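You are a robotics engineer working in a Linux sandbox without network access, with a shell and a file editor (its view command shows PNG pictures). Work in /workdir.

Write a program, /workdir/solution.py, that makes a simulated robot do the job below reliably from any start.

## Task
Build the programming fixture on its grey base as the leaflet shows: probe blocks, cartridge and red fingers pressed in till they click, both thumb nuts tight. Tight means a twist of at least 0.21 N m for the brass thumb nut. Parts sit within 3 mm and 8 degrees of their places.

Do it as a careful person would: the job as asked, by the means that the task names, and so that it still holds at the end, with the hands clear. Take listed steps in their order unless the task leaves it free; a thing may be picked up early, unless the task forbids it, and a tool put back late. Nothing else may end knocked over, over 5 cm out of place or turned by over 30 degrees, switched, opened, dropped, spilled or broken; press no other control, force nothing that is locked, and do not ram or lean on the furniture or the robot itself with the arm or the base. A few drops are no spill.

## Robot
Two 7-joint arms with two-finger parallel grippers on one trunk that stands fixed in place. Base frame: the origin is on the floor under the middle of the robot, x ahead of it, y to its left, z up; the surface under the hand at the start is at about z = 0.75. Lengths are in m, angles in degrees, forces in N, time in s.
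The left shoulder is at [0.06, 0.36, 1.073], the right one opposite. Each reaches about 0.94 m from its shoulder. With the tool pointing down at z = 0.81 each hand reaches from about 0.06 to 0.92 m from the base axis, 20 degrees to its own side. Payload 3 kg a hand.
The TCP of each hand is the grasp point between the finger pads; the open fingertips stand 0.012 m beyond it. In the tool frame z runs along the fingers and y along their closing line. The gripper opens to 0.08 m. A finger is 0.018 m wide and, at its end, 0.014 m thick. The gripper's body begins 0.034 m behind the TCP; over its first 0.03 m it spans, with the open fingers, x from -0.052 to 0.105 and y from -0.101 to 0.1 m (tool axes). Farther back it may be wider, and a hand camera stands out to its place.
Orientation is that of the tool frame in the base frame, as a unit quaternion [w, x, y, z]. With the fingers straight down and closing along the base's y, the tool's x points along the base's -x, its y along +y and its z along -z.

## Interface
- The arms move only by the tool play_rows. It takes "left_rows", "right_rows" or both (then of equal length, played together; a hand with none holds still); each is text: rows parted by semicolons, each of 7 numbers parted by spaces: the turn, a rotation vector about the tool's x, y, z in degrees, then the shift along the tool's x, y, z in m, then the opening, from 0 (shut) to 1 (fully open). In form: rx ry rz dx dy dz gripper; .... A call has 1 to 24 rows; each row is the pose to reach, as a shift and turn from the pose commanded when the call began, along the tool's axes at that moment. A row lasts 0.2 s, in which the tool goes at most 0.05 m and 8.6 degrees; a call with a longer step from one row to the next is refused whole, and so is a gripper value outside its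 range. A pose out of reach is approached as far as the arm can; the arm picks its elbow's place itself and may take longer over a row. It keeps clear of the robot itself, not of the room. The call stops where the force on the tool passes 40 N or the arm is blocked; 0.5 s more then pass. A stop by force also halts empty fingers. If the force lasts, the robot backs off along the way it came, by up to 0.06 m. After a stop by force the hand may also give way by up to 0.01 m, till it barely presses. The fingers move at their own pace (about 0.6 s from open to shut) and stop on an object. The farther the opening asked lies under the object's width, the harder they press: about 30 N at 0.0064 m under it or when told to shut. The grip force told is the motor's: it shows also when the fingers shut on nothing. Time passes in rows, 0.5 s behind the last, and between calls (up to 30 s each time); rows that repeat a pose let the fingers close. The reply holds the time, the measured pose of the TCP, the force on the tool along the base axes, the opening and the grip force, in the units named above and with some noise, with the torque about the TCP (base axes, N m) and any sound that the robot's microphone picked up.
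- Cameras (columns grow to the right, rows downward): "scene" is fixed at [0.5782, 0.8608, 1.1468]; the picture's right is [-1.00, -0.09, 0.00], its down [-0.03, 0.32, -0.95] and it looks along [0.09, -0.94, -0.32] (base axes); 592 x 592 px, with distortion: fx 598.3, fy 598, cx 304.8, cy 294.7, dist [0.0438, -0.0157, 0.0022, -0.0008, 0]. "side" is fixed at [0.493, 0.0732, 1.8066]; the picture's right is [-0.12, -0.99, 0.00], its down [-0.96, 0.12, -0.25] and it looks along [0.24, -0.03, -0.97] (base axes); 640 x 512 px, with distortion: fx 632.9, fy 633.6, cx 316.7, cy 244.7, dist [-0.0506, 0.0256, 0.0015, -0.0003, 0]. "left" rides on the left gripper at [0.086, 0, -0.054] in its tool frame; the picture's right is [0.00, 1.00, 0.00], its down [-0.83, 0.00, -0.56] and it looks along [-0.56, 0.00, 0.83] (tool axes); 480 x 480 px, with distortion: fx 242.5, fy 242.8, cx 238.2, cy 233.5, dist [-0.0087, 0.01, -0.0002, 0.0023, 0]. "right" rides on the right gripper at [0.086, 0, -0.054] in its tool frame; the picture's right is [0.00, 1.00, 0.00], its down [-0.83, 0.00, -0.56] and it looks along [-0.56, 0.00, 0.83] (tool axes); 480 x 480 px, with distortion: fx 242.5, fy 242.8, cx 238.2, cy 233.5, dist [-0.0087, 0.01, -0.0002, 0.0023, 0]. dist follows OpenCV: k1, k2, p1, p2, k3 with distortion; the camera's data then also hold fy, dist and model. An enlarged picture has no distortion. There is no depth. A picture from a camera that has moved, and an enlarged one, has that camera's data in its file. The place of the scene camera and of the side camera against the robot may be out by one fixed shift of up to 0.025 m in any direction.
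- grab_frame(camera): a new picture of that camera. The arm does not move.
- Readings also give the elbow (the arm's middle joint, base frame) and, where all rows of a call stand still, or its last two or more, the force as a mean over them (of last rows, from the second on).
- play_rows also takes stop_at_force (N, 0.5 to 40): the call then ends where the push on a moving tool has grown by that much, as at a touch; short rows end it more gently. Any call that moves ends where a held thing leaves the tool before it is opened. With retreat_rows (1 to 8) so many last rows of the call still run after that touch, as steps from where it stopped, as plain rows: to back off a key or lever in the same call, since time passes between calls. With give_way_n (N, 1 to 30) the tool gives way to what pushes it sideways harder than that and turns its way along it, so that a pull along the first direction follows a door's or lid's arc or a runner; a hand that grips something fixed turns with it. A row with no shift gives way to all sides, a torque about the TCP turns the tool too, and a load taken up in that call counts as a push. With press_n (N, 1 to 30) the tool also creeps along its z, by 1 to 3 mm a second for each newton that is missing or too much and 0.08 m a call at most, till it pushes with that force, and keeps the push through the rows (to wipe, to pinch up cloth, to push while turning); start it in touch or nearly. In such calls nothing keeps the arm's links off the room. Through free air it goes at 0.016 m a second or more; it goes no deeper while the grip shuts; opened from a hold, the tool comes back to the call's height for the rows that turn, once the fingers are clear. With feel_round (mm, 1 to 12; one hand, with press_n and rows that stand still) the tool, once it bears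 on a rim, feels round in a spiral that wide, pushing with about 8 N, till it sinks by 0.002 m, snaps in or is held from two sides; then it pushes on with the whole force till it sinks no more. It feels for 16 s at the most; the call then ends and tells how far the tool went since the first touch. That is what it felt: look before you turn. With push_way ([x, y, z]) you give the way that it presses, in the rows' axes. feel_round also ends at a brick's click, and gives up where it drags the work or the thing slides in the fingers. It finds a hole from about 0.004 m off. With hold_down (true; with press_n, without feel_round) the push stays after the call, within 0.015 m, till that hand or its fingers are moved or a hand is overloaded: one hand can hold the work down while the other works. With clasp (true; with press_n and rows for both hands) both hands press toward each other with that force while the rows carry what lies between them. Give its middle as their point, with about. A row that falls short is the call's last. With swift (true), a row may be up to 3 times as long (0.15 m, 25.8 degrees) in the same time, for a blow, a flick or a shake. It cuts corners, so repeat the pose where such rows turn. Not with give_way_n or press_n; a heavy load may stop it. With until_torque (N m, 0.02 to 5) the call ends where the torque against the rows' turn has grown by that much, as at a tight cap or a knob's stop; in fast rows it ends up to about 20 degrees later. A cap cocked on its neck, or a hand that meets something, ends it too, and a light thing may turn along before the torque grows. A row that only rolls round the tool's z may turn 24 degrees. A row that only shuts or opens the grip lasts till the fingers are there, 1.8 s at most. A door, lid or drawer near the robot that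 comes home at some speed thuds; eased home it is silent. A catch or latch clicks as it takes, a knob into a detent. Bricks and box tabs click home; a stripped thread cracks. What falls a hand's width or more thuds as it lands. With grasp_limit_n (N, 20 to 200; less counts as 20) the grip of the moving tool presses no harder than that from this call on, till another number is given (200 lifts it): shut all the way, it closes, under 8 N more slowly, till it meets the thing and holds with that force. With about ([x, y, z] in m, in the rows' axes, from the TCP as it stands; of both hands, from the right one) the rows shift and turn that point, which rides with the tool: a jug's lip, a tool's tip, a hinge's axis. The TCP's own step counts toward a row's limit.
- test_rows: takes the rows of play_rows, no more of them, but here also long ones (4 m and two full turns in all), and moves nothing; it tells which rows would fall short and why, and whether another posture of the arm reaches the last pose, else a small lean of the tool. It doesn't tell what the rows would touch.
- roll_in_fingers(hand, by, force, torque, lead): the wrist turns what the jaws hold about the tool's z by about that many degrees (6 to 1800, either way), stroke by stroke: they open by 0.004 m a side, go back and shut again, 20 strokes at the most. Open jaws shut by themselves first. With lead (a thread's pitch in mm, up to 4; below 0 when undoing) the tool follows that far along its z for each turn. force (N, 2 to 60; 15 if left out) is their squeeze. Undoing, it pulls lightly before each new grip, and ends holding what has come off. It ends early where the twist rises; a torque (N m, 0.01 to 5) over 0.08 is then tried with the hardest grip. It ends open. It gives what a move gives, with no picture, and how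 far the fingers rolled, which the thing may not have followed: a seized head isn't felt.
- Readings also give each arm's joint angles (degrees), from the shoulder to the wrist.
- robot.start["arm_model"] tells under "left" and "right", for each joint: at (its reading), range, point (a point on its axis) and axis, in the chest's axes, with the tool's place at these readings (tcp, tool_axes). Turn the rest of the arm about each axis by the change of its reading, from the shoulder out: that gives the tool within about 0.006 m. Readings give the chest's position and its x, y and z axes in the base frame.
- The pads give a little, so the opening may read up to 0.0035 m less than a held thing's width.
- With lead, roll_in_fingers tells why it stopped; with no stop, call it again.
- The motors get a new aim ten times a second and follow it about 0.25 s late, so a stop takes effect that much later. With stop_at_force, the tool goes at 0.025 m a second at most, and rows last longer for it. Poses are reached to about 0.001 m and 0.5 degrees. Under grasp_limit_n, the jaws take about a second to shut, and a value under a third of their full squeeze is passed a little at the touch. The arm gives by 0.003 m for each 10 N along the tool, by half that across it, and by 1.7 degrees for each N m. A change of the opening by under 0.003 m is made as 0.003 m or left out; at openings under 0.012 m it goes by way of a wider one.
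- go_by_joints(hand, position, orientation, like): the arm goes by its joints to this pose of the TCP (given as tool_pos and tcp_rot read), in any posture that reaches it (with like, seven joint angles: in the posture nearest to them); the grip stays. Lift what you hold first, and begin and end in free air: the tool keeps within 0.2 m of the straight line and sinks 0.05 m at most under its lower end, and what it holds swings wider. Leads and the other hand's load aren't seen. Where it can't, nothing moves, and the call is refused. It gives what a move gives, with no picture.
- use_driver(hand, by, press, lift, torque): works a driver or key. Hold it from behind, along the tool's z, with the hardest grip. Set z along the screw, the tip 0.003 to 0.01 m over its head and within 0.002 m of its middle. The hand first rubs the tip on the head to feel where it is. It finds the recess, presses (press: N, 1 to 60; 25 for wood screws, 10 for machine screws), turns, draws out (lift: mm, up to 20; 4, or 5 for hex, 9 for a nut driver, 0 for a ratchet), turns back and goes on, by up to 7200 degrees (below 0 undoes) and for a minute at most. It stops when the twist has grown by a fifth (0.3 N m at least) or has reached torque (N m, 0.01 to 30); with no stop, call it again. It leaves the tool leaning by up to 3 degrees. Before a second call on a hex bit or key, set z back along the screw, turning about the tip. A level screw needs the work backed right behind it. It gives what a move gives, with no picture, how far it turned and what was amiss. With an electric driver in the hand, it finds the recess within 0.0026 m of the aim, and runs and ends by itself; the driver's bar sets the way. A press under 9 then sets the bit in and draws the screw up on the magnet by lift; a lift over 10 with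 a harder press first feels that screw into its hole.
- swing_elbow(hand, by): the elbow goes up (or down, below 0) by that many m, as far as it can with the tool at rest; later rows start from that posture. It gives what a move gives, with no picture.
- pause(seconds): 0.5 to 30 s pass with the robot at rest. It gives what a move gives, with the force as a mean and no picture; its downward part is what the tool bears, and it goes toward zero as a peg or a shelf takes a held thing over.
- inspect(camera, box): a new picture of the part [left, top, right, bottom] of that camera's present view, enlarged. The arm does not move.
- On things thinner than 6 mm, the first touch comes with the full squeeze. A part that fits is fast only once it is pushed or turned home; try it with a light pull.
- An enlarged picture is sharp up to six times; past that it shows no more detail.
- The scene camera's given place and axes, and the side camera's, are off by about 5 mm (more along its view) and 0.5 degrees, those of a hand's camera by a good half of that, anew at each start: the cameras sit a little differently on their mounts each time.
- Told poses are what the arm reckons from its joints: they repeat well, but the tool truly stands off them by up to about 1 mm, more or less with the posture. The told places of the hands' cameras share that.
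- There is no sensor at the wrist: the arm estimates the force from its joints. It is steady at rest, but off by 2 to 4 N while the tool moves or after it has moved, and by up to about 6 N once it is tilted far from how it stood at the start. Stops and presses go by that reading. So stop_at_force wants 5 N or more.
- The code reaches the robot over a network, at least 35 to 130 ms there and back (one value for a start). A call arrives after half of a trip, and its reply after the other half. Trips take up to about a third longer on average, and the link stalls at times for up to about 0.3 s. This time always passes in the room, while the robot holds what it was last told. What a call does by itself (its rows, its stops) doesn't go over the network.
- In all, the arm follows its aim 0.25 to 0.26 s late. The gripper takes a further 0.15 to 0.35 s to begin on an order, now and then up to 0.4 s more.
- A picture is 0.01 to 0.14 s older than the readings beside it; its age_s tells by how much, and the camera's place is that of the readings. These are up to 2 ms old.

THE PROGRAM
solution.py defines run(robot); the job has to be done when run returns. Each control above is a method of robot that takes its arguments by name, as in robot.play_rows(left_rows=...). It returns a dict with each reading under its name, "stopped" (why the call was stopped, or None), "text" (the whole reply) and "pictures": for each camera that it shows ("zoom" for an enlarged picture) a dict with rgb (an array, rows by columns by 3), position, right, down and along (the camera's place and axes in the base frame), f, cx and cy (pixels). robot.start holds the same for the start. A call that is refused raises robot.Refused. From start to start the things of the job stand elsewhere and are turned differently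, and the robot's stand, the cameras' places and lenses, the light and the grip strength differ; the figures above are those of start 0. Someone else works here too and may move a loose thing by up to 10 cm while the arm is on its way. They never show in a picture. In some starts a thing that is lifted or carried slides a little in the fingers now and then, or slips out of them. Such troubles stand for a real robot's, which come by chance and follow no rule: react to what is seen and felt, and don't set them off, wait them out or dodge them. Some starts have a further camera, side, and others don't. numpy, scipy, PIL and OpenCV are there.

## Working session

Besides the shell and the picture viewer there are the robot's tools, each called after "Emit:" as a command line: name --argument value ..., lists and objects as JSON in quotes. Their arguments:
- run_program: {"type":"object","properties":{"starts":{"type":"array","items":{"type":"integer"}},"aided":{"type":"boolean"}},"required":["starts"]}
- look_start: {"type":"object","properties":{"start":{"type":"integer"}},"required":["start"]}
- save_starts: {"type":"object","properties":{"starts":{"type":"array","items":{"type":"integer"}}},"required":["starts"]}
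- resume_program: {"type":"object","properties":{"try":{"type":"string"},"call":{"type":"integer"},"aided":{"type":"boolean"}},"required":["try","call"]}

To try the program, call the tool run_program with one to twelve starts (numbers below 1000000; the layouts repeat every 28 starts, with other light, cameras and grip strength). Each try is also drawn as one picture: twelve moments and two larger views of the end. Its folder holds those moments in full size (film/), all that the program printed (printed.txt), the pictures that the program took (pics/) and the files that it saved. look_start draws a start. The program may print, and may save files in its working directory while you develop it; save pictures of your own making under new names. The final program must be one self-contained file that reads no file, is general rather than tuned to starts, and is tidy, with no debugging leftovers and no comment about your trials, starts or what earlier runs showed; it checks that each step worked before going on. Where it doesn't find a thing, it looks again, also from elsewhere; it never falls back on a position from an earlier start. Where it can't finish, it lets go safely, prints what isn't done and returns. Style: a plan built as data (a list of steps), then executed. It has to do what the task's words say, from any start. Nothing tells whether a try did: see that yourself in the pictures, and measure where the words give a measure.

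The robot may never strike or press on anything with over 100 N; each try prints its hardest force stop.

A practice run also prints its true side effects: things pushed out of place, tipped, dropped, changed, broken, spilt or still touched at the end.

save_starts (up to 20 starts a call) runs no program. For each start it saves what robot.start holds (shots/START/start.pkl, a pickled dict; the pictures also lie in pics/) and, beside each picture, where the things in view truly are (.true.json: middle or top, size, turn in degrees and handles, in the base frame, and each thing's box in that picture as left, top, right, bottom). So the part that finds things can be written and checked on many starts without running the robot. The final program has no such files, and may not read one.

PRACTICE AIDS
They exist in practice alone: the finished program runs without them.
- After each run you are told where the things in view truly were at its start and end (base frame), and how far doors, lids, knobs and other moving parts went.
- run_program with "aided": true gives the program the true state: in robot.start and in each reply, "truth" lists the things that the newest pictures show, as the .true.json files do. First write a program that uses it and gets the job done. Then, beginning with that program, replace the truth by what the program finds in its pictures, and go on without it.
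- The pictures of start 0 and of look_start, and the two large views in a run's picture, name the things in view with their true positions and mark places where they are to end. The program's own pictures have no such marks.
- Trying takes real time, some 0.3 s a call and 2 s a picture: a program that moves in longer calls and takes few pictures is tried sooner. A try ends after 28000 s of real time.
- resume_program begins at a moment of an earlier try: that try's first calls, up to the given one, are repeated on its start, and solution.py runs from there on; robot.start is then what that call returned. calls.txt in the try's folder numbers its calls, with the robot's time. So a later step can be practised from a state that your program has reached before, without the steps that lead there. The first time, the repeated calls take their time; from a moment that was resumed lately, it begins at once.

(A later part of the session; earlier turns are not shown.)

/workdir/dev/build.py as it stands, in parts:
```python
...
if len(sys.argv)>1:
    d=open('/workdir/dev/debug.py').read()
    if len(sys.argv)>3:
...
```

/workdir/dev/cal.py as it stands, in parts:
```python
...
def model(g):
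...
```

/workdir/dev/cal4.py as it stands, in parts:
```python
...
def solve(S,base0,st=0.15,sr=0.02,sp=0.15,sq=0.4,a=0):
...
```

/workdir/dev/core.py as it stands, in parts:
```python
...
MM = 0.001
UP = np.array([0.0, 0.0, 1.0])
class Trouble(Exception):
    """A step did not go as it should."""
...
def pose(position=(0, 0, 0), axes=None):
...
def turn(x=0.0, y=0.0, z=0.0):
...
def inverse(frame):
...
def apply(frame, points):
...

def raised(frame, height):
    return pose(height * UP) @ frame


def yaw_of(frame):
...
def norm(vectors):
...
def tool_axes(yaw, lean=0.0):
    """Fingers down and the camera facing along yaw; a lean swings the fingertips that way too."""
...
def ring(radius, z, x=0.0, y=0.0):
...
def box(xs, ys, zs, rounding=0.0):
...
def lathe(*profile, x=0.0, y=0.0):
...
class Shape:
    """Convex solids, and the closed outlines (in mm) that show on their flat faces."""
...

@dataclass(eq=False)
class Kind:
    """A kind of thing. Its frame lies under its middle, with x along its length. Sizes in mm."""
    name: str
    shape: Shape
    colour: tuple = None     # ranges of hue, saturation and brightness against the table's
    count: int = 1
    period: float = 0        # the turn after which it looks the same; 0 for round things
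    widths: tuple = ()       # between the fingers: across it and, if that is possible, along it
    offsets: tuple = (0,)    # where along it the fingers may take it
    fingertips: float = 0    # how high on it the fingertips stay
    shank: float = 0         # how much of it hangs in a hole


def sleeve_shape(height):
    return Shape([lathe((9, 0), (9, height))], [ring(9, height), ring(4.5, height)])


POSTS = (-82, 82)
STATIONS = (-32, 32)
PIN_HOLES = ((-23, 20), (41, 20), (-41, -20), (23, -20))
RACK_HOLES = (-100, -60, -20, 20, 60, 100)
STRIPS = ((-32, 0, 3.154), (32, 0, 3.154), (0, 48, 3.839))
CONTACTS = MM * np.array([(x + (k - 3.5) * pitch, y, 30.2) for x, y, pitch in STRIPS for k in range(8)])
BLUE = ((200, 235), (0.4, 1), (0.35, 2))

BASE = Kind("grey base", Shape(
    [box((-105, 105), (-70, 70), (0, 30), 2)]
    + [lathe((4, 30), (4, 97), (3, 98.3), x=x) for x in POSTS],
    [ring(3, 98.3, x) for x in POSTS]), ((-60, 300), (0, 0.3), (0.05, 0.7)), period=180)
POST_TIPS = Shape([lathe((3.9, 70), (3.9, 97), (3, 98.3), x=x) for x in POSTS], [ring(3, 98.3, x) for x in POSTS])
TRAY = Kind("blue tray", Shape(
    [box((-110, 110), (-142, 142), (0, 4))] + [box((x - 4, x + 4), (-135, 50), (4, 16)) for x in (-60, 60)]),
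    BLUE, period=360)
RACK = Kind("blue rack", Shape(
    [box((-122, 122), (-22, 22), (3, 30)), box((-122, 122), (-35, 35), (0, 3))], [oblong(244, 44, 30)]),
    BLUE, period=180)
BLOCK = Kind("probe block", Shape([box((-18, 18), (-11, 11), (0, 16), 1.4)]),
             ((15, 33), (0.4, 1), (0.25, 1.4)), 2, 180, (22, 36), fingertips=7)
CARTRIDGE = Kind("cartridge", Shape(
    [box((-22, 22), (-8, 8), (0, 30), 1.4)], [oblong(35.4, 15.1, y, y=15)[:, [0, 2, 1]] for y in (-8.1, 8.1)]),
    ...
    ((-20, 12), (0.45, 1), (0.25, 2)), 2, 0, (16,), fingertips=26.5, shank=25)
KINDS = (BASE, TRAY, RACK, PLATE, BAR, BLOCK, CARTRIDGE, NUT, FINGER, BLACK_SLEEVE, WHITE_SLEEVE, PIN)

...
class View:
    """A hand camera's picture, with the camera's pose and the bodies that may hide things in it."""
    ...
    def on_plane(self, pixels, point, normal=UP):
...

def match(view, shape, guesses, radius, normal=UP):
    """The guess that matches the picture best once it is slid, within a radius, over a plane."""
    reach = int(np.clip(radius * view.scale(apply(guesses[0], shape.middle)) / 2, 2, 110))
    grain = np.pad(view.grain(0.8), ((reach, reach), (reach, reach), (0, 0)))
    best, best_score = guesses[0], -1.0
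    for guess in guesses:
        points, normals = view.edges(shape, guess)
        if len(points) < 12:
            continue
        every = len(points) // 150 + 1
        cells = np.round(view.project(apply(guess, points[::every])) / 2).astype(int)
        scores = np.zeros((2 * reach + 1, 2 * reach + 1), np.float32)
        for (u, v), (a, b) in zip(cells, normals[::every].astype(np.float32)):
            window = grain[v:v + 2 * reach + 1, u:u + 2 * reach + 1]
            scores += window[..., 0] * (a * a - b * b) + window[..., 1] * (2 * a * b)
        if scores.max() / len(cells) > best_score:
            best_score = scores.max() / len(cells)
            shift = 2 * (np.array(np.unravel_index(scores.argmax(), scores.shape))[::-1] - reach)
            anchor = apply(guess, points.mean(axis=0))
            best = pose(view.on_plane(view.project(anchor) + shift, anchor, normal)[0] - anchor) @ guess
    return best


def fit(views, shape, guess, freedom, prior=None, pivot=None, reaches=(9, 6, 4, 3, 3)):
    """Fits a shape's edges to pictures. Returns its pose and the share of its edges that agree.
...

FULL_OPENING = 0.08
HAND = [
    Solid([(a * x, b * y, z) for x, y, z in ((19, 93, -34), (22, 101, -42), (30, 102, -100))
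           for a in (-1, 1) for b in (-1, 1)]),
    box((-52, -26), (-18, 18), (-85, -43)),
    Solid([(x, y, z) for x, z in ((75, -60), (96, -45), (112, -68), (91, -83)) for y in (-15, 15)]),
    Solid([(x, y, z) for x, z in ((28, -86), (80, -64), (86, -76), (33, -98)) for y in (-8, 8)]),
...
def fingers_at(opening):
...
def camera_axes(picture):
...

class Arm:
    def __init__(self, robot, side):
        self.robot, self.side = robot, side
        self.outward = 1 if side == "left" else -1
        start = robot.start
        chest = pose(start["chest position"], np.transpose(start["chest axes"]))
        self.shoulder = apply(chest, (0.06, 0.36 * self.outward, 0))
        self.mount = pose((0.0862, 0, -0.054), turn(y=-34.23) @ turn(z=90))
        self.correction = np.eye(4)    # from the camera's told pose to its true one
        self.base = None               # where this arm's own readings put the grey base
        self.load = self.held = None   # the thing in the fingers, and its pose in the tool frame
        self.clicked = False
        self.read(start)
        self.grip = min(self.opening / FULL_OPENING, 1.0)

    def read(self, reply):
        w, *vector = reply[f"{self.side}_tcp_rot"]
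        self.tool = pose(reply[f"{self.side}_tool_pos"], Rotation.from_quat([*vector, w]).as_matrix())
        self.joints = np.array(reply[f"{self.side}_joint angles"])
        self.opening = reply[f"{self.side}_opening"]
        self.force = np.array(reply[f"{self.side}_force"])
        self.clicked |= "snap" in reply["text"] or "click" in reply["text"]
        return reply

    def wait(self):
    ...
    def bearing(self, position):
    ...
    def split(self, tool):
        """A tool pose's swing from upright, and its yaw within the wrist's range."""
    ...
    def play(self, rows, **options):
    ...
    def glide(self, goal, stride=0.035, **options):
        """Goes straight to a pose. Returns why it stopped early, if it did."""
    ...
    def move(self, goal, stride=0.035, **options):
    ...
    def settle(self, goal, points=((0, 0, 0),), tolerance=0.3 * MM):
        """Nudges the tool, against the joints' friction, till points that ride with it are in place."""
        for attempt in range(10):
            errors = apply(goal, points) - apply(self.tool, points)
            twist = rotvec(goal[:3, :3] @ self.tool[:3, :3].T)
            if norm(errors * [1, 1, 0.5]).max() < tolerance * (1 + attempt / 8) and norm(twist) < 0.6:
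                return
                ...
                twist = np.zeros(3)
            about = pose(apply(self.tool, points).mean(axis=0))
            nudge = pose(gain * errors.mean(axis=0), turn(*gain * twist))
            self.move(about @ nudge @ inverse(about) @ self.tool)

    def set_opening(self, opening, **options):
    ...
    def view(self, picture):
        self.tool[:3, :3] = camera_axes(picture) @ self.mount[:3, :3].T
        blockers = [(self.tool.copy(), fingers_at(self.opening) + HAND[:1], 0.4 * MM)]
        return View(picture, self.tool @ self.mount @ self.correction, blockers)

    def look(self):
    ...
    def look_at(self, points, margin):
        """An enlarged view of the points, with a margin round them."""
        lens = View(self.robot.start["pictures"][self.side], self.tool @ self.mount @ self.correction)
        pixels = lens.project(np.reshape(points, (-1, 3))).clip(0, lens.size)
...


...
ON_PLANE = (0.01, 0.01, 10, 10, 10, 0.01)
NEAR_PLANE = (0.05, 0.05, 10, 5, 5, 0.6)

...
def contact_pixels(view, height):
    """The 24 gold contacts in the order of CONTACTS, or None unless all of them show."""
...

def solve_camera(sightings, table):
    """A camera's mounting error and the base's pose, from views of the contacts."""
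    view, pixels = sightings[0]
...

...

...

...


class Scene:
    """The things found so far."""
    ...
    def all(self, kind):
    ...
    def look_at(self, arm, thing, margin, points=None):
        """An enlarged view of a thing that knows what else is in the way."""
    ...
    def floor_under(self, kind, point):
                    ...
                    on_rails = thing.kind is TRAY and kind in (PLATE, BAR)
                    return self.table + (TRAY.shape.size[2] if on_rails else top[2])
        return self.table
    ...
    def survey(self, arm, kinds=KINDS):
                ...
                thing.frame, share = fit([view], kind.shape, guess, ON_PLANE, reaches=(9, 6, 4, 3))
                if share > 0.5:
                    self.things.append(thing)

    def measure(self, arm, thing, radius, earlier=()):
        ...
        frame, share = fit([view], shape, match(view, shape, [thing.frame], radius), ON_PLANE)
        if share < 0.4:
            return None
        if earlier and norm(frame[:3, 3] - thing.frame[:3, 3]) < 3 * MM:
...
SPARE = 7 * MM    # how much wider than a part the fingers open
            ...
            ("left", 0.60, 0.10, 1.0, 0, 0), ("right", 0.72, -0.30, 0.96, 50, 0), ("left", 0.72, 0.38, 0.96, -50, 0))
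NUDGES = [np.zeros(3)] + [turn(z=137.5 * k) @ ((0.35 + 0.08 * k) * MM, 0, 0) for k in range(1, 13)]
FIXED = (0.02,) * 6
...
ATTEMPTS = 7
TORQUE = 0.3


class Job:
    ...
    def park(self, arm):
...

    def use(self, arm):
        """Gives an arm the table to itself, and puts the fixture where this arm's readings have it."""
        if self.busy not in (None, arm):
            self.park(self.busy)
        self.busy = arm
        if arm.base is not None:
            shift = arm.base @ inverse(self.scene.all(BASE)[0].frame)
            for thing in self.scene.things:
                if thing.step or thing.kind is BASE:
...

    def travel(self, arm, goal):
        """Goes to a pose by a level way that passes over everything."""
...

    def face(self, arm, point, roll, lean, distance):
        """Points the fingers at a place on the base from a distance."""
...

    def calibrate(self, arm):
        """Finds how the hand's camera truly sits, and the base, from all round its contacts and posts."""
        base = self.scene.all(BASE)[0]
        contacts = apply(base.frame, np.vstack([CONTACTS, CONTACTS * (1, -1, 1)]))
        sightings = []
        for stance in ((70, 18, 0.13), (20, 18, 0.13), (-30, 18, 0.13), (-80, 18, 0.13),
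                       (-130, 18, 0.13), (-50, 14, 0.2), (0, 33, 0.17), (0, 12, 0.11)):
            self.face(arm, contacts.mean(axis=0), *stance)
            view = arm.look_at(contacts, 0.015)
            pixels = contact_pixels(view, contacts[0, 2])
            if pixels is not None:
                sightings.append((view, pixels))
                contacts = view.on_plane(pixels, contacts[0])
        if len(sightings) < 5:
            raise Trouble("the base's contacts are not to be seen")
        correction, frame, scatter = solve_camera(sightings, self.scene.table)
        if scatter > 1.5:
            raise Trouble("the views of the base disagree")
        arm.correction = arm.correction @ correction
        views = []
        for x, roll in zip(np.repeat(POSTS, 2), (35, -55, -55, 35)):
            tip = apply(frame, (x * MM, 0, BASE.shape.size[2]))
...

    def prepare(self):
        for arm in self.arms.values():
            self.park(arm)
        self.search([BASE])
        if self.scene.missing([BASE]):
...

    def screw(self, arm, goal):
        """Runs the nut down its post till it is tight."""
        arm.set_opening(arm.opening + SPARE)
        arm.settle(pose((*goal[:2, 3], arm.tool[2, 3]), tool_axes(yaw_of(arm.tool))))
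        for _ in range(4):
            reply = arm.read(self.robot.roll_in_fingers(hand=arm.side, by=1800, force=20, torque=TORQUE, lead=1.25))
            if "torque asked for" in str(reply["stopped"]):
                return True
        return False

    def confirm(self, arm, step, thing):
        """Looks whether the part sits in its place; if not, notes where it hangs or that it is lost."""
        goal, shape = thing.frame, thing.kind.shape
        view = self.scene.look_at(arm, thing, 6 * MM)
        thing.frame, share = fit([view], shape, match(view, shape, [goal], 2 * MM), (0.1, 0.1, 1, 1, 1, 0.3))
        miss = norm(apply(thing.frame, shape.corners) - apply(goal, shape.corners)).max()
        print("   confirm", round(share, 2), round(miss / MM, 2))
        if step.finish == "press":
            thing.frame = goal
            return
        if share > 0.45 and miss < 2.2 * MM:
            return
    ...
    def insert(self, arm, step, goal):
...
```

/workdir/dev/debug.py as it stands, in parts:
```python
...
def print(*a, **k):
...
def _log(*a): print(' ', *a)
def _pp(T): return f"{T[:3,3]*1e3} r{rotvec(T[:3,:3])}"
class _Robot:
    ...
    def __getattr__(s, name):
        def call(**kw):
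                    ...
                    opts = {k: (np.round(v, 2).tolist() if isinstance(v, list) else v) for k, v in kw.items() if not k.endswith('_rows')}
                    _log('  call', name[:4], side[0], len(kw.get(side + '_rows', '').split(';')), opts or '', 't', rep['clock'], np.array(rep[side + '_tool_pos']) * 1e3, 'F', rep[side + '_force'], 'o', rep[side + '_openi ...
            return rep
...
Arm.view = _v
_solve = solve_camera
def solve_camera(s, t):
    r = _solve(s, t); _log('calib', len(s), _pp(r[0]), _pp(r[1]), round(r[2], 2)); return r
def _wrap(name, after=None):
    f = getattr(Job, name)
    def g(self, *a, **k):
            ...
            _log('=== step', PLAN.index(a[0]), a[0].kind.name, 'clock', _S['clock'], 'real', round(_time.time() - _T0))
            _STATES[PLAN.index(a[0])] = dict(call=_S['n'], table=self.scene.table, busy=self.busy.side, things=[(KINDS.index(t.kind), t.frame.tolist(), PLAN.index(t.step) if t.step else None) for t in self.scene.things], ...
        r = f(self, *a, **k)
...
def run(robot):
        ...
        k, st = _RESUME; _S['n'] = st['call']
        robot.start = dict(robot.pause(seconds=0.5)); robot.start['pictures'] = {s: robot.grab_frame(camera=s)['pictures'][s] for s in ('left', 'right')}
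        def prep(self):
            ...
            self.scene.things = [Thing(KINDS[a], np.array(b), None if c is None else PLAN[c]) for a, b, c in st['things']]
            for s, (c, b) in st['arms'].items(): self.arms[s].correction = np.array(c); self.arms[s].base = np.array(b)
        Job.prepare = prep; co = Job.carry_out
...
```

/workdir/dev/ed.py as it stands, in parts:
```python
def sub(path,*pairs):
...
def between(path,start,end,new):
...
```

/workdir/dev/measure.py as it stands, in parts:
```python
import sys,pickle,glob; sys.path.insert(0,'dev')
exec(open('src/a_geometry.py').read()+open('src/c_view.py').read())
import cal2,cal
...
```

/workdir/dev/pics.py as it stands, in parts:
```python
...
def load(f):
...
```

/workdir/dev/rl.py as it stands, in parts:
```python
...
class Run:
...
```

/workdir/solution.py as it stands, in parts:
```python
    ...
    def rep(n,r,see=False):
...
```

Emit:
resume_program --try "015_start0" --call 831 --aided true

```text
start 0: the program ran to its end; ended at 1000 s after 85 calls; force stops 0; side effects: none; picture: runs/016_start0/film.png
truly, at the start (base frame, m): cream nest plate middle [0.658, 0.295, 0.769], turned -85.0 degrees; orange pressure bar middle [0.763, 0.304, 0.77], turned -85.0 degrees; short white sleeve middle [0.846, 0.39, 0.761], turned -85.0 degrees; long black sleeve middle [0.85, 0.338, 0.766], turned -85.0 degrees; short white sleeve middle [0.855, 0.286, 0.761], turned -85.0 degrees; long black sleeve middle [0.859, 0.234, 0.766], turned -85.0 degrees; steel locating pin middle [0.838, -0.173, 0.782], turned -100.0 degrees; steel locating pin middle [0.831, -0.213, 0.782], turned -100.0 degrees; steel locating pin middle [0.824, -0.252, 0.782], turned -100.0 degrees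; steel locating pin middle [0.818, -0.292, 0.782], turned -100.0 degrees; brown probe block middle [0.708, -0.126, 0.762], turned -48.0 degrees; red pressure finger middle [0.811, -0.331, 0.773], turned -100.0 degrees; brass thumb nut middle [0.675, -0.188, 0.757], turned -70.0 degrees; brown probe block middle [0.62, -0.127, 0.762], turned -121.0 degrees; red pressure finger middle [0.804, -0.371, 0.773], turned -100.0 degrees; brass thumb nut middle [0.617, -0.253, 0.757], turned -76.0 degrees
truly, at the end (base frame, m): cream nest plate middle [0.77, 0.04, 0.797], turned -90.0 degrees; orange pressure bar middle [0.77, 0.04, 0.828], turned -90.0 degrees; short white sleeve middle [0.77, 0.122, 0.787], turned -108.0 degrees; long black sleeve middle [0.77, 0.122, 0.812], turned -100.0 degrees; short white sleeve middle [0.77, -0.042, 0.787], turned -109.0 degrees; long black sleeve middle [0.769, -0.042, 0.812], turned -94.0 degrees; steel locating pin middle [0.75, 0.081, 0.802], turned -81.0 degrees; steel locating pin middle [0.79, 0.063, 0.802], turned -89.0 degrees; steel locating pin middle [0.79, -0.001, 0.802], turned -62.0 degrees; steel locating pin middle [0.75, 0.017, 0.802], turned -41.0 degrees; brown probe block middle [0.77, 0.008, 0.793], turned -90.0 degrees; red pressure finger middle [0.811, -0.331, 0.773], turned -100.0 degrees; brass thumb nut middle [0.675, -0.188, 0.757], turned -70.0 degrees; brown probe block middle [0.77, 0.072, 0.793], turned -89.0 degrees; red pressure finger middle [0.804, -0.371, 0.773], turned -100.0 degrees; brass thumb nut middle [0.77, 0.122, 0.839], turned -46.0 degrees
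```

```bash
cd /workdir; sed -e 's/ t[0-9.]* z\[[0-9.]*, [0-9.]*,/ /' runs/016_start0/log.txt | cut -c1-900
```

```text
start  0.8491] F[-0.1, -1.4, 0.0] T[0.2, -0.11, 0.12] o0.0274 g30.4 j7 -118.5 [] (0.839, -40.0, 0)
shut  0.8486] F[0.7, 1.0, -0.9] T[0.04, 0.2, 0.21] o0.0274 g29.4 j7 52.3 [] 
turn0.25  0.8487] F[-0.1, 0.7, -2.0] T[-0.19, 0.05, 0.12] o0.027 g30.1 j7 35.2 ['stopped in row 6 (left hand): the torque grew by the amount asked; the commanded pose is n'] (0.839, -40.0, 0)
shut  0.8489] F[-3.6, 1.7, 1.1] T[-0.12, 0.09, 0.19] o0.027 g29.8 j7 58.3 [] 
turn0.3  0.8489] F[-3.1, 0.3, 0.0] T[-0.09, -0.11, 0.1] o0.0266 g30.0 j7 37.3 ['stopped in row 8 (left hand): the torque grew by the amount asked; the commanded pose is n'] (0.839, -41.0, 0)
shut  0.8493] F[-0.2, 1.5, 1.0] T[0.12, 0.27, 0.14] o0.027 g30.2 j7 58.4 [] 
turn0.35  0.8493] F[-1.1, 1.3, 0.0] T[-0.27, -0.14, -0.03] o0.0266 g30.0 j7 37.7 ['stopped in row 7 (left hand): the torque grew by the amount asked; the commanded pose is n'] (0.839, -41.0, 0)
shut  0.8493] F[-2.3, 0.7, 1.0] T[-0.21, -0.04, 0.16] o0.027 g30.3 j7 58.5 [] 
turn0.4  0.8493] F[-1.5, 1.3, 0.6] T[-0.23, 0.03, 0.01] o0.0266 g30.3 j7 33.3 ['stopped in row 8 (left hand): the torque grew by the amount asked; the commanded pose is n'] (0.839, -41.0, 0)
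shut  0.8495] F[0.4, -0.2, -0.6] T[-0.18, 0.17, 0.16] o0.027 g30.0 j7 58.4 [] 
turn0.45  0.8497] F[-1.2, -1.7, 0.4] T[-0.03, -0.07, 0.29] o0.027 g29.5 j7 -28.2 [] (0.839, -42.0, 0)
shut  0.8496] F[-1.6, -0.4, -0.7] T[0.24, 0.09, 0.07] o0.027 g30.0 j7 55.1 [] 
turn0.5  0.8497] F[-0.3, 0.6, 0.1] T[-0.05, 0.01, 0.09] o0.0266 g29.8 j7 33.7 ['stopped in row 7 (left hand): the torque grew by the amount asked; the commanded pose is n'] (0.839, -42.0, 0)
shut  0.8493] F[0.6, 0.6, 1.1] T[-0.05, 0.13, 0.2] o0.027 g29.9 j7 58.3 [] 
turn0.6  0.8492] F[-2.5, -0.8, 1.0] T[-0.19, 0.18, 0.25] o0.027 g30.0 j7 -28.4 [] (0.839, -43.0, 0)
0.31 0.027 -29.8; 0.27 0.027 -31.3; 0.25 0.0274 -32.6; 0.22 0.0274 -34.2; 0.3 0.0274 -35.6; 0.47 0.0274 -36.9; 0.34 0.0274 -38.7; 0.24 0.027 -40.1; 0.25 0.027 -41.6; 0.15 0.027 -43.1; 0.12 0.027 -44.5; 0.05 0.0266 -46.1; 0.0 0.0266 -47.7; 0.21 0.0266 -48.7; 0.29 0.0266 -50.0; 0.36 0.0266 -51.5; 0.54 0.0266 -52.6; 0.58 0.0266 -54.3; 0.32 0.027 -55.7; 0.28 0.027 -56.8; 0.45 0.027 -58.1; 0.37 0.027 -59.9; 0.47 0.027 -61.0; 0.5 0.0274 -62.9; 0.43 0.0274 -64.2; 0.44 0.0274 -65.8; 0.38 0.0274 -67.1; 0.29 0.0274 -68.7; 0.39 0.027 -70.2; 0.19 0.027 -71.6; 0.06 0.027 -73.2; 0.24 0.0266 -74.7; 0.09 0.0266 -76.5; 0.13 0.0266 -77.7; 0.36 0.0266 -79.0; 0.55 0.0266 -80.1; 0.5 0.0266 -81.5; 0.58 0.0266 -82.9; 0.47 0.0266 -84.6; 0.47 0.0266 -86.0; open  0.8494] F[-1.2, 1.7, -0.5] T[-0.31, 0.03, 0.1] o0.0356 g0.0 j7 -86.6 [] (0.839, -46.0, 0)
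roll0.22  0.8491] F[-0.6, 0.7, -0.5] T[-0.1, 0.0, -0.03] o0.0418 g0.1 j7 -87.1 ['fingers rolled: 0.0', 'strokes: 2', 'stopped: the twist at the wrist rose to the torque asked for'] (0.839, -46.0, 0)
roll0.25  0.8491] F[-1.0, -1.4, -0.8] T[0.04, 0.13, 0.07] o0.0418 g0.0 j7 -112.1 ['fingers rolled: 22.0', 'strokes: 2', 'stopped: the twist at the wrist rose to the torque asked for'] (0.839, -46.0, 0)
roll0.28  0.849] F[-1.6, 0.5, -1.3] T[-0.18, 0.14, 0.13] o0.0418 g0.0 j7 -113.8 ['fingers rolled: 2.0', 'strokes: 2', 'stopped: the twist at the wrist rose to the torque asked for'] (0.839, -46.0, 0)
```

```bash
cd /workdir; python3 - <<'E'
import sys; sys.path.insert(0,'/workdir/dev')
from rl import *
from collections import defaultdict
G=defaultdict(list);B=defaultdict(list)
for s in range(6):
    R=Run(f'012_start{s}')
    for i,f in enumerate(R.fits):
        if f['who']!='survey': continue
        ok=not f['truth'] or min(np.linalg.norm(f['T'][:2,3]-t['centre'][:2]) for t in f['truth'])<0.006
        (G if ok else B)[f['name']].append(round(float(f['q']),2) if ok else (s,i,round(float(f['q']),2)))
for k in G: print(k,sorted(G[k])[:9],'BAD',sorted(B[k],key=lambda x:-x[2])[:5])
E
```

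```text
grey base [0.65, 0.78, 0.89, 0.91, 0.92, 0.95] BAD []
blue tray [0.19, 0.19, 0.26, 0.3, 0.32, 0.39, 0.57, 0.63, 0.64] BAD []
blue rack [0.91, 0.97, 0.98, 0.99, 1.0, 1.0] BAD []
probe block [0.94, 0.95, 0.96, 0.96, 0.97, 0.98, 0.98, 0.99, 0.99] BAD []
cartridge [0.56, 0.59, 0.83, 0.86, 0.88, 0.92, 0.95, 0.95, 0.96] BAD []
thumb nut [0.75, 0.78, 0.79, 0.85, 0.88, 0.9, 0.91, 0.92, 0.94] BAD [(0, 276, 0.52), (0, 322, 0.49), (0, 262, 0.48), (0, 261, 0.29), (0, 275, 0.28)]
red finger [0.78, 0.91, 0.94, 0.96, 0.98, 1.0, 1.0, 1.0, 1.0] BAD []
locating pin [0.82, 0.86, 0.88, 0.89, 0.89, 0.91, 0.91, 0.91, 0.93] BAD []
nest plate [0.98, 0.98, 1.0, 1.0, 1.0, 1.0] BAD []
pressure bar [0.99, 1.0, 1.0, 1.0, 1.0, 1.0] BAD []
black sleeve [0.98, 0.98, 0.98, 0.98, 0.98, 0.98, 0.99, 0.99, 0.99] BAD [(0, 13, 0.32), (5, 12, 0.32), (2, 12, 0.31), (4, 20, 0.29), (2, 16, 0.26)]
white sleeve [0.98, 0.99, 0.99, 0.99, 0.99, 0.99, 0.99, 0.99, 0.99] BAD []
```

```bash
cd /workdir; grep -h "survey blue tray" runs/012_start*/log.txt | cut -c1-120; grep -c "survey blue tray" runs/012_start*/log.txt;  python3 dev/show.py 012_start1 520 $(grep "survey blue tray" runs/012_start1/log.txt | sed 's/.*fit#\([0-9]*\).*/\1/')
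```

```text
[83]    fit#3 survey blue tray 1 q=0.39 [ 845.83 -290.95  758.93] yaw 170.54 tilt 0.0 d [-2.34  3.66 -0.  ] [-0.    0.  
[101]    fit#18 survey blue tray 1 q=0.63 [745.73 302.92 758.93] yaw -84.93 tilt 0.0 d [-0.5   0.38 -0.  ] [ 0.   -0.   
[83]    fit#3 survey blue tray 1 q=0.19 [ 870.65 -325.42  757.79] yaw 165.91 tilt 0.0 d [-1.13  2.64 -0.  ] [ 0.   -0.  
[102]    fit#19 survey blue tray 1 q=0.66 [730.51 371.73 757.79] yaw 81.84 tilt 0.0 d [-0.14  0.21 -0.  ] [-0.    0.   -
[83]    fit#3 survey blue tray 1 q=0.30 [ 864.68 -300.56  757.71] yaw -163.38 tilt 0.0 d [-1.73 -1.71  0.  ] [-0.   -0. 
[104]    fit#21 survey blue tray 1 q=0.64 [714.03 366.74 757.71] yaw -97.39 tilt 0.0 d [-0.13  0.16 -0.  ] [-0.    0.   
[83]    fit#3 survey blue tray 1 q=0.32 [ 876.22 -255.45  758.08] yaw -164.17 tilt 0.0 d [-3.24  4.23 -0.  ] [ 0.   -0. 
[97]    fit#14 survey blue tray 1 q=0.67 [756.57 298.71 758.08] yaw 103.60 tilt 0.0 d [-0.25 -0.37 -0.  ] [ 0.   0.  -0.
[83]    fit#3 survey blue tray 1 q=0.19 [ 874.25 -305.74  759.75] yaw 172.95 tilt 0.0 d [-0.3   3.37 -0.  ] [ 0.   -0.  
[100]    fit#17 survey blue tray 1 q=0.66 [732.92 309.3  759.75] yaw -102.31 tilt 0.0 d [-0.42 -1.   -0.  ] [-0.   -0.  
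[83]    fit#3 survey blue tray 1 q=0.26 [ 882.98 -279.54  757.44] yaw 169.97 tilt 0.0 d [-4.02  1.79 -0.  ] [-0.    0.  
[100]    fit#17 survey blue tray 1 q=0.57 [721.04 349.45 757.44] yaw 80.26 tilt 0.0 d [ 1.47  2.04 -0.  ] [-0.    0.    
runs/012_start0/log.txt:2
runs/012_start1/log.txt:2
runs/012_start2/log.txt:2
runs/012_start3/log.txt:2
runs/012_start4/log.txt:2
runs/012_start5/log.txt:2
```

View /workdir/dev/m.png

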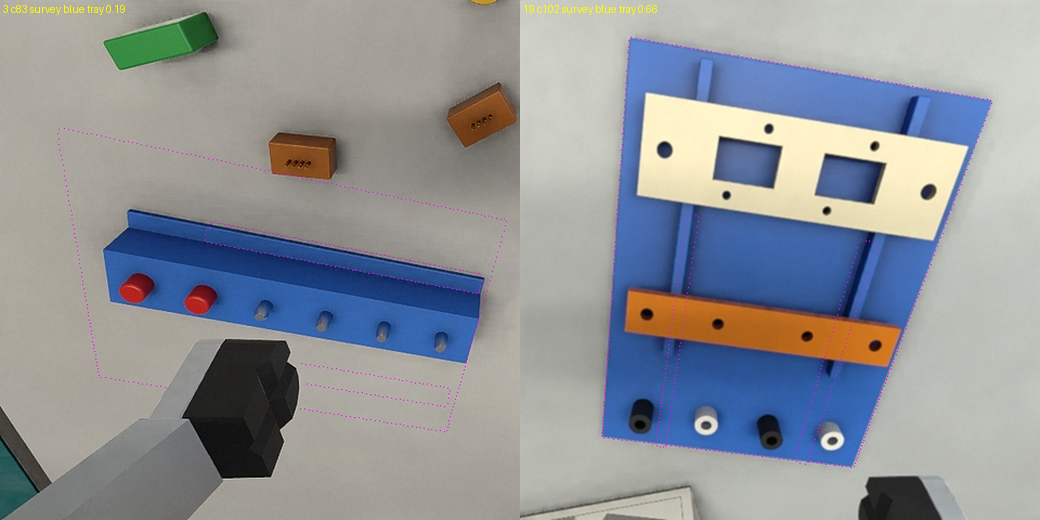

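```bash
cd /workdir; cat > /tmp/e.py <<'E'
import sys; sys.path.insert(0,'/workdir/dev')
from ed import *
sub('src/b_parts.py',
'''POST_TIPS = Shape([lathe((3.9, 70), (3.9, 97), (3, 98.3), x=x) for x in POSTS], [ring(3, 98.3, x) for x in POSTS])
TRAY = Kind("blue tray", Shape(
    [box((-110, 110), (-142, 142), (0, 4))] + [box((x - 4, x + 4), (-135, 50), (4, 16)) for x in (-60, 60)]),
    BLUE, period=360)
''','''TRAY = Kind("blue tray", Shape([box((-110, 110), (-142, 142), (0, 4))]), BLUE, period=180)
''',
'''RACK_HOLES =''','''RAIL_HEIGHT = 16 * MM
RACK_HOLES =''',
'KINDS = (BASE, TRAY, RACK,','KINDS = (BASE, RACK, TRAY,')
sub('src/a_geometry.py','''def raised(frame''','''def turned_about(point, axes):
    return pose(point - axes @ point, axes)


def raised(frame''')
sub('src/d_arm.py',
'''class Arm:
''','''def displacement(hinges, angles):
    """How a chain's end moves when it turns about its hinges, each a point and an axis."""
    return functools.reduce(np.matmul, [turned_about(point, turn(*axis * angle))
                                        for (point, axis), angle in zip(hinges, angles)], np.eye(4))


class Arm:
''',
'''        self.mount = pose((0.0862, 0, -0.054), turn(y=-34.23) @ turn(z=90))
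        self.correction = np.eye(4)    # from the camera's told pose to its true one
        self.base = None               # where this arm's own readings put the grey base
        self.load = self.held = None   # the thing in the fingers, and its pose in the tool frame
''','''        model = start["arm_model"][side]
        self.hinges = list(zip(apply(chest, model["point"]), np.array(model["axis"]) @ chest[:3, :3].T))
        self.first_joints = np.array(model["at"])
        self.joint_errors = np.zeros(7)
        self.anchor = np.eye(4)         # makes this arm agree with the other on where the base is
        self.mount = TOLD_MOUNT
        self.load = self.held = None    # the thing in the fingers, and its pose in the tool frame
''',
'''FULL_OPENING = 0.08
''','''FULL_OPENING = 0.08
TOLD_MOUNT = pose((0.0862, 0, -0.054), turn(y=-34.23) @ turn(z=90))
''',
'''    def read(self, reply):
        w, *vector = reply[f"{self.side}_tcp_rot"]
        self.tool = pose(reply[f"{self.side}_tool_pos"], Rotation.from_quat([*vector, w]).as_matrix())
        self.joints = np.array(reply[f"{self.side}_joint angles"])
''','''    def corrected(self, told, joints, errors):
        """Where the tool truly is if the joints' readings have these errors."""
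        angles = joints - self.first_joints
        return displacement(self.hinges, angles + errors) @ inverse(displacement(self.hinges, angles)) @ told

    def locate(self, position, axes):
        self.told = pose(position, axes)
        self.tool = self.anchor @ self.corrected(self.told, self.joints, self.joint_errors)

    def read(self, reply):
        self.joints = np.array(reply[f"{self.side}_joint angles"])
        w, *vector = reply[f"{self.side}_tcp_rot"]
        self.locate(reply[f"{self.side}_tool_pos"], Rotation.from_quat([*vector, w]).as_matrix())
''',
'''            about = pose(apply(self.tool, points).mean(axis=0))
            nudge = pose(gain * errors.mean(axis=0), turn(*gain * twist))
            self.move(about @ nudge @ inverse(about) @ self.tool)
''','''            swing = turned_about(apply(self.tool, points).mean(axis=0), turn(*gain * twist))
            if self.glide(pose(gain * errors.mean(axis=0)) @ swing @ self.tool, stop_at_force=12):
                return
''',
'''        self.tool[:3, :3] = camera_axes(picture) @ self.mount[:3, :3].T
        blockers = [(self.tool.copy(), fingers_at(self.opening) + HAND[:1], 0.4 * MM)]
        return View(picture, self.tool @ self.mount @ self.correction, blockers)
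''','''        self.locate(self.told[:3, 3], camera_axes(picture) @ TOLD_MOUNT[:3, :3].T)
        return View(picture, self.tool @ self.mount, [(self.tool, fingers_at(self.opening) + HAND[:1], 0.4 * MM)])
''',
'self.tool @ self.mount @ self.correction)','self.tool @ self.mount)')
between('src/e_scene.py','def solve_camera','class Scene','''@dataclass
class Sighting:
    """A view of the base's contacts, with the arm's readings."""
    view: View
    pixels: np.ndarray
    told: np.ndarray
    joints: np.ndarray

    def misses(self, tool, mount, base):
        local = apply(inverse(tool @ mount) @ base, CONTACTS)
        return (self.view.centre + self.view.focal * local[:, :2] / local[:, 2:] - self.pixels).ravel()

    def weights(self, base):
        """Weighs the misses, allowing for the pixels' noise and for the slight play of the whole hand."""
        plays = [pose(play[:3], turn(*play[3:])) for play in np.eye(7, 6, -1) * np.repeat([0.12 * MM, 0.02], 3)]
        misses = np.array([self.misses(self.told @ play, TOLD_MOUNT, base) for play in plays])
        slopes = misses[1:] - misses[0]
        return np.linalg.inv(np.linalg.cholesky(slopes.T @ slopes + 0.01 * np.eye(self.pixels.size)))


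def solve_arm(arm, sightings, table):
    """The camera's true mount, the joints' errors and the base's pose; None if the sightings disagree."""
    seen = sightings[0].view.on_plane(sightings[0].pixels, (table + CONTACTS[0, 2]) * UP)
    guess = pose((*seen[:16, :2].mean(axis=0), table), turn(z=np.degrees(np.arctan2(*(seen[15] - seen[0])[1::-1]))))
    weighed = [(sighting, sighting.weights(guess)) for sighting in sightings]
    spread = np.repeat([4 * MM, 0.3, 0.25, 50 * MM, 10], [3, 3, 7, 3, 1])

    def unpack(values):
        shift, swing, errors, place, (yaw,) = np.split(values * spread, [3, 6, 13, 16])
        return TOLD_MOUNT @ pose(shift, turn(*swing)), errors, guess @ pose(place, turn(z=yaw))

    def misses(values):
        mount, errors, base = unpack(values)
        return np.array([weights @ sighting.misses(arm.corrected(sighting.told, sighting.joints, errors), mount, base)
                         for sighting, weights in weighed])

    while len(weighed) >= 8:
        values = least_squares(lambda values: np.r_[values, misses(values).ravel()], np.zeros(17), max_nfev=6).x
        scatter = misses(values).std(axis=1)
        if scatter.max() < min(2.2 * np.median(scatter), 6):
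            return unpack(values)
        del weighed[scatter.argmax()]
    return None


''')
sub('src/e_scene.py','(TRAY.shape.size[2] if on_rails','(RAIL_HEIGHT if on_rails','if share > 0.5:\n                    self.things','if share > 0.55:\n                    self.things',
'NEAR_PLANE = (0.05, 0.05, 10, 5, 5, 0.6)','NEAR_PLANE = (0.05, 0.05, 10, 5, 5, 1)')
between('src/e_scene.py','        if share < 0.4:\n            return None',None,'''        views = [view]
        if earlier:
            middle = apply(frame, shape.middle)
            crossing = triangulate([earlier[-1], view], [thing.middle, middle])
            both, agreement = fit([*earlier, view], shape, pose(crossing - middle) @ frame, NEAR_PLANE)
            if agreement > max(share - 0.15, 0.6):
                frame, share, views = both, agreement, [*earlier, view]
        if share < 0.45:
            return None
        thing.frame = frame
        return views
''')
sub('src/c_view.py','def match(view','''def triangulate(views, points):
    """The place nearest to the lines of sight through the points, drawn a little toward the points."""
    rays = [point - view.camera[:3, 3] for view, point in zip(views, points)]
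    pulls = [1.002 * np.eye(3) - np.outer(ray, ray) / (ray @ ray) for ray in rays]
    return np.linalg.solve(sum(pulls), sum(pull @ point for pull, point in zip(pulls, points)))


def match(view''')
between('src/g_job.py','    def use(self','    def travel','''    def use(self, arm):
        """Gives an arm the table to itself."""
        if self.busy not in (None, arm):
            self.park(self.busy)
        self.busy = arm
        return arm

''')
between('src/g_job.py','    def face(self','    def prepare','''    def calibrate(self, arm):
        """Finds the errors of the arm's camera and joints, and the base, from all round its contacts."""
        contacts = apply(self.scene.all(BASE)[0].frame, np.vstack([CONTACTS, CONTACTS * (1, -1, 1)]))
        sightings = []
        for side, roll, lean, distance in STANCES:
            point = contacts.mean(axis=0)
            axes = tool_axes(arm.bearing(point) - side * arm.outward, lean)
            arm.move(pose(point - distance * axes[:, 2], axes @ turn(z=-roll * arm.outward)))
            arm.wait()
            view = arm.look_at(contacts, 0.013)
            pixels = contact_pixels(view, contacts[0, 2])
            if pixels is not None:
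                sightings.append(Sighting(view, pixels, arm.told, arm.joints))
                contacts = view.on_plane(pixels, contacts[0])
        solution = sightings and solve_arm(arm, sightings, self.scene.table)
        if not solution:
            raise Trouble("the base's contacts are not to be seen clearly")
        arm.mount, arm.joint_errors, base = solution
        return base

''')
sub('src/g_job.py','''        for arm in self.arms.values():
            self.calibrate(self.use(arm))
''','''        frames = [self.calibrate(self.use(arm)) for arm in self.arms.values()]
        for arm, frame in zip(self.arms.values(), frames):
            arm.anchor = frames[0] @ inverse(frame)
            arm.wait()
        self.scene.all(BASE)[0].frame, self.scene.table = frames[0], frames[0][2, 3]
''',
'NUDGES =','''STANCES = ((0, 70, 18, 0.13), (0, 20, 18, 0.13), (0, -30, 18, 0.13), (0, -80, 18, 0.13), (0, -130, 18, 0.13),
           (0, -50, 14, 0.2), (0, 0, 33, 0.17), (0, 0, 12, 0.11), (60, -70, 30, 0.16), (-60, 0, 30, 0.14),
           (-60, -90, 30, 0.16), (0, -90, 45, 0.2), (0, -120, 30, 0.12), (0, -30, 12, 0.11))
NUDGES =''','TORQUE = 0.3\n','TORQUE = 0.3\nPITCH = 1.25 * MM\n')
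between('src/g_job.py','    def screw','    def confirm','''    def screw(self, arm, goal):
        """Runs the nut down its post, stroke by stroke, till three short strokes have met the full twist."""
        opening, lowest = arm.opening + SPARE + 2 * MM, goal[2, 3] + arm.held[2, 3]
        height, stops = arm.tool[2, 3], 0
        for _ in range(24):
            arm.set_opening(opening)
            start = pose((*goal[:2, 3], height), tool_axes(arm.bearing(goal[:3, 3]) - 40 * arm.outward + 120))
            arm.move(start)
            arm.settle(start, tolerance=0.5 * MM)
            arm.set_opening(0)
            angle = 60 if stops else 240
            sink = min(PITCH * angle / 360, height - lowest)
            rows = [pose((0, 0, share * sink), turn(z=share * angle)) for share in np.linspace(0, 1, 13)[1:]]
            stopped = arm.play(rows, until_torque=TORQUE if stops else TORQUE + 0.1)["stopped"]
            height -= sink
            stops += "torque" in str(stopped) and height < lowest + MM
            if stops > 3:
                return True
        return False

''')
sub('dev/debug.py','''_solve = solve_camera
def solve_camera(s, t):
    r = _solve(s, t); _log('calib', len(s), _pp(r[0]), _pp(r[1]), round(r[2], 2)); return r
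''','''_solve = solve_arm
def solve_arm(a, s, t):
    r = _solve(a, s, t); _log('calib', len(s), r and (_pp(inverse(TOLD_MOUNT) @ r[0]), r[1], _pp(r[2]))); return r
''',"(x.correction.tolist(), x.base.tolist())","(x.mount.tolist(), x.anchor.tolist(), x.joint_errors.tolist())",
"dict(call=_S['n'], table=","dict(call=_S['n'], model=self.robot.start['arm_model'], table=",
"for s, (c, b) in st['arms'].items(): self.arms[s].correction = np.array(c); self.arms[s].base = np.array(b)","for s, (c, b, e) in st['arms'].items(): a = self.arms[s]; a.mount = np.array(c); a.anchor = np.array(b); a.joint_errors = np.array(e); a.wait()",
"robot.start['pictures'] = {s","robot.start['arm_model'] = st['model']; robot.start['pictures'] = {s",
"rep[side + '_force'], 'o'","rep[side + '_force'], *(['Tz', rep[side + '_ft_torque'][2]] if 'until_torque' in kw else []), 'o'")
E
python3 /tmp/e.py && python3 dev/build.py && cat > /tmp/t.py <<'E'
import sys,pickle,time; sys.path.insert(0,'/workdir/dev')
from core import *
from rl import Run
np.set_printoptions(precision=2,suppress=True,linewidth=200)
for s in (2,4,5):
    class Ro: start=pickle.load(open(f'/workdir/shots/{s}/start.pkl','rb'))
    R=Run(f'013_start{s}')
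    for side in ('right','left'):
        arm=Arm(Ro,side);S=[]
        for c in [c for c in R.views if R.views[c]['side']==side][:15]:
            v=R.view(c);px=contact_pixels(v,0.7802)
            if px is not None: S.append(Sighting(v,px,R.views[c]['tool'],R.views[c]['joints']))
        t=time.time();m,e,b=solve_arm(arm,S,0.75);print(s,side,len(S),(inverse(TOLD_MOUNT)@m)[:3,3]*1e3,e,b[:3,3]*1e3,round(yaw_of(b),2),round(time.time()-t,1))
E
python3 /tmp/t.py
```

```text
2 right 14 [ 3.31  0.3  -0.6 ] [ 0.   -0.08 -0.01 -0.   -0.08 -0.01 -0.02] [770.46  39.65 750.69] -89.99 0.2
2 left 14 [ 1.2  -0.97  3.86] [ 0.    0.1  -0.37 -0.2   0.12  0.1   0.09] [771.98  43.54 751.08] -89.74 0.2
4 right 15 [1.27 2.54 2.36] [ 0.   -0.07 -0.15  0.01  0.12 -0.14 -0.06] [770.58  39.38 750.58] -90.03 0.4
4 left 14 [-0.18 -3.29 -2.79] [-0.   -0.01 -0.01 -0.02  0.    0.01 -0.08] [770.31  40.06 750.72] -90.04 0.2
5 right 15 [-0.41 -0.77  1.68] [ 0.   -0.01 -0.09 -0.09  0.25  0.03  0.09] [770.23  40.19 750.41] -90.02 0.5
5 left 14 [0.15 1.49 0.89] [ 0.    0.05 -0.02 -0.03 -0.07 -0.   -0.  ] [770.02  40.36 749.84] -89.98 0.2
```

```bash
cd /workdir; python3 dev/build.py debug
```

```text
(no output)
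```

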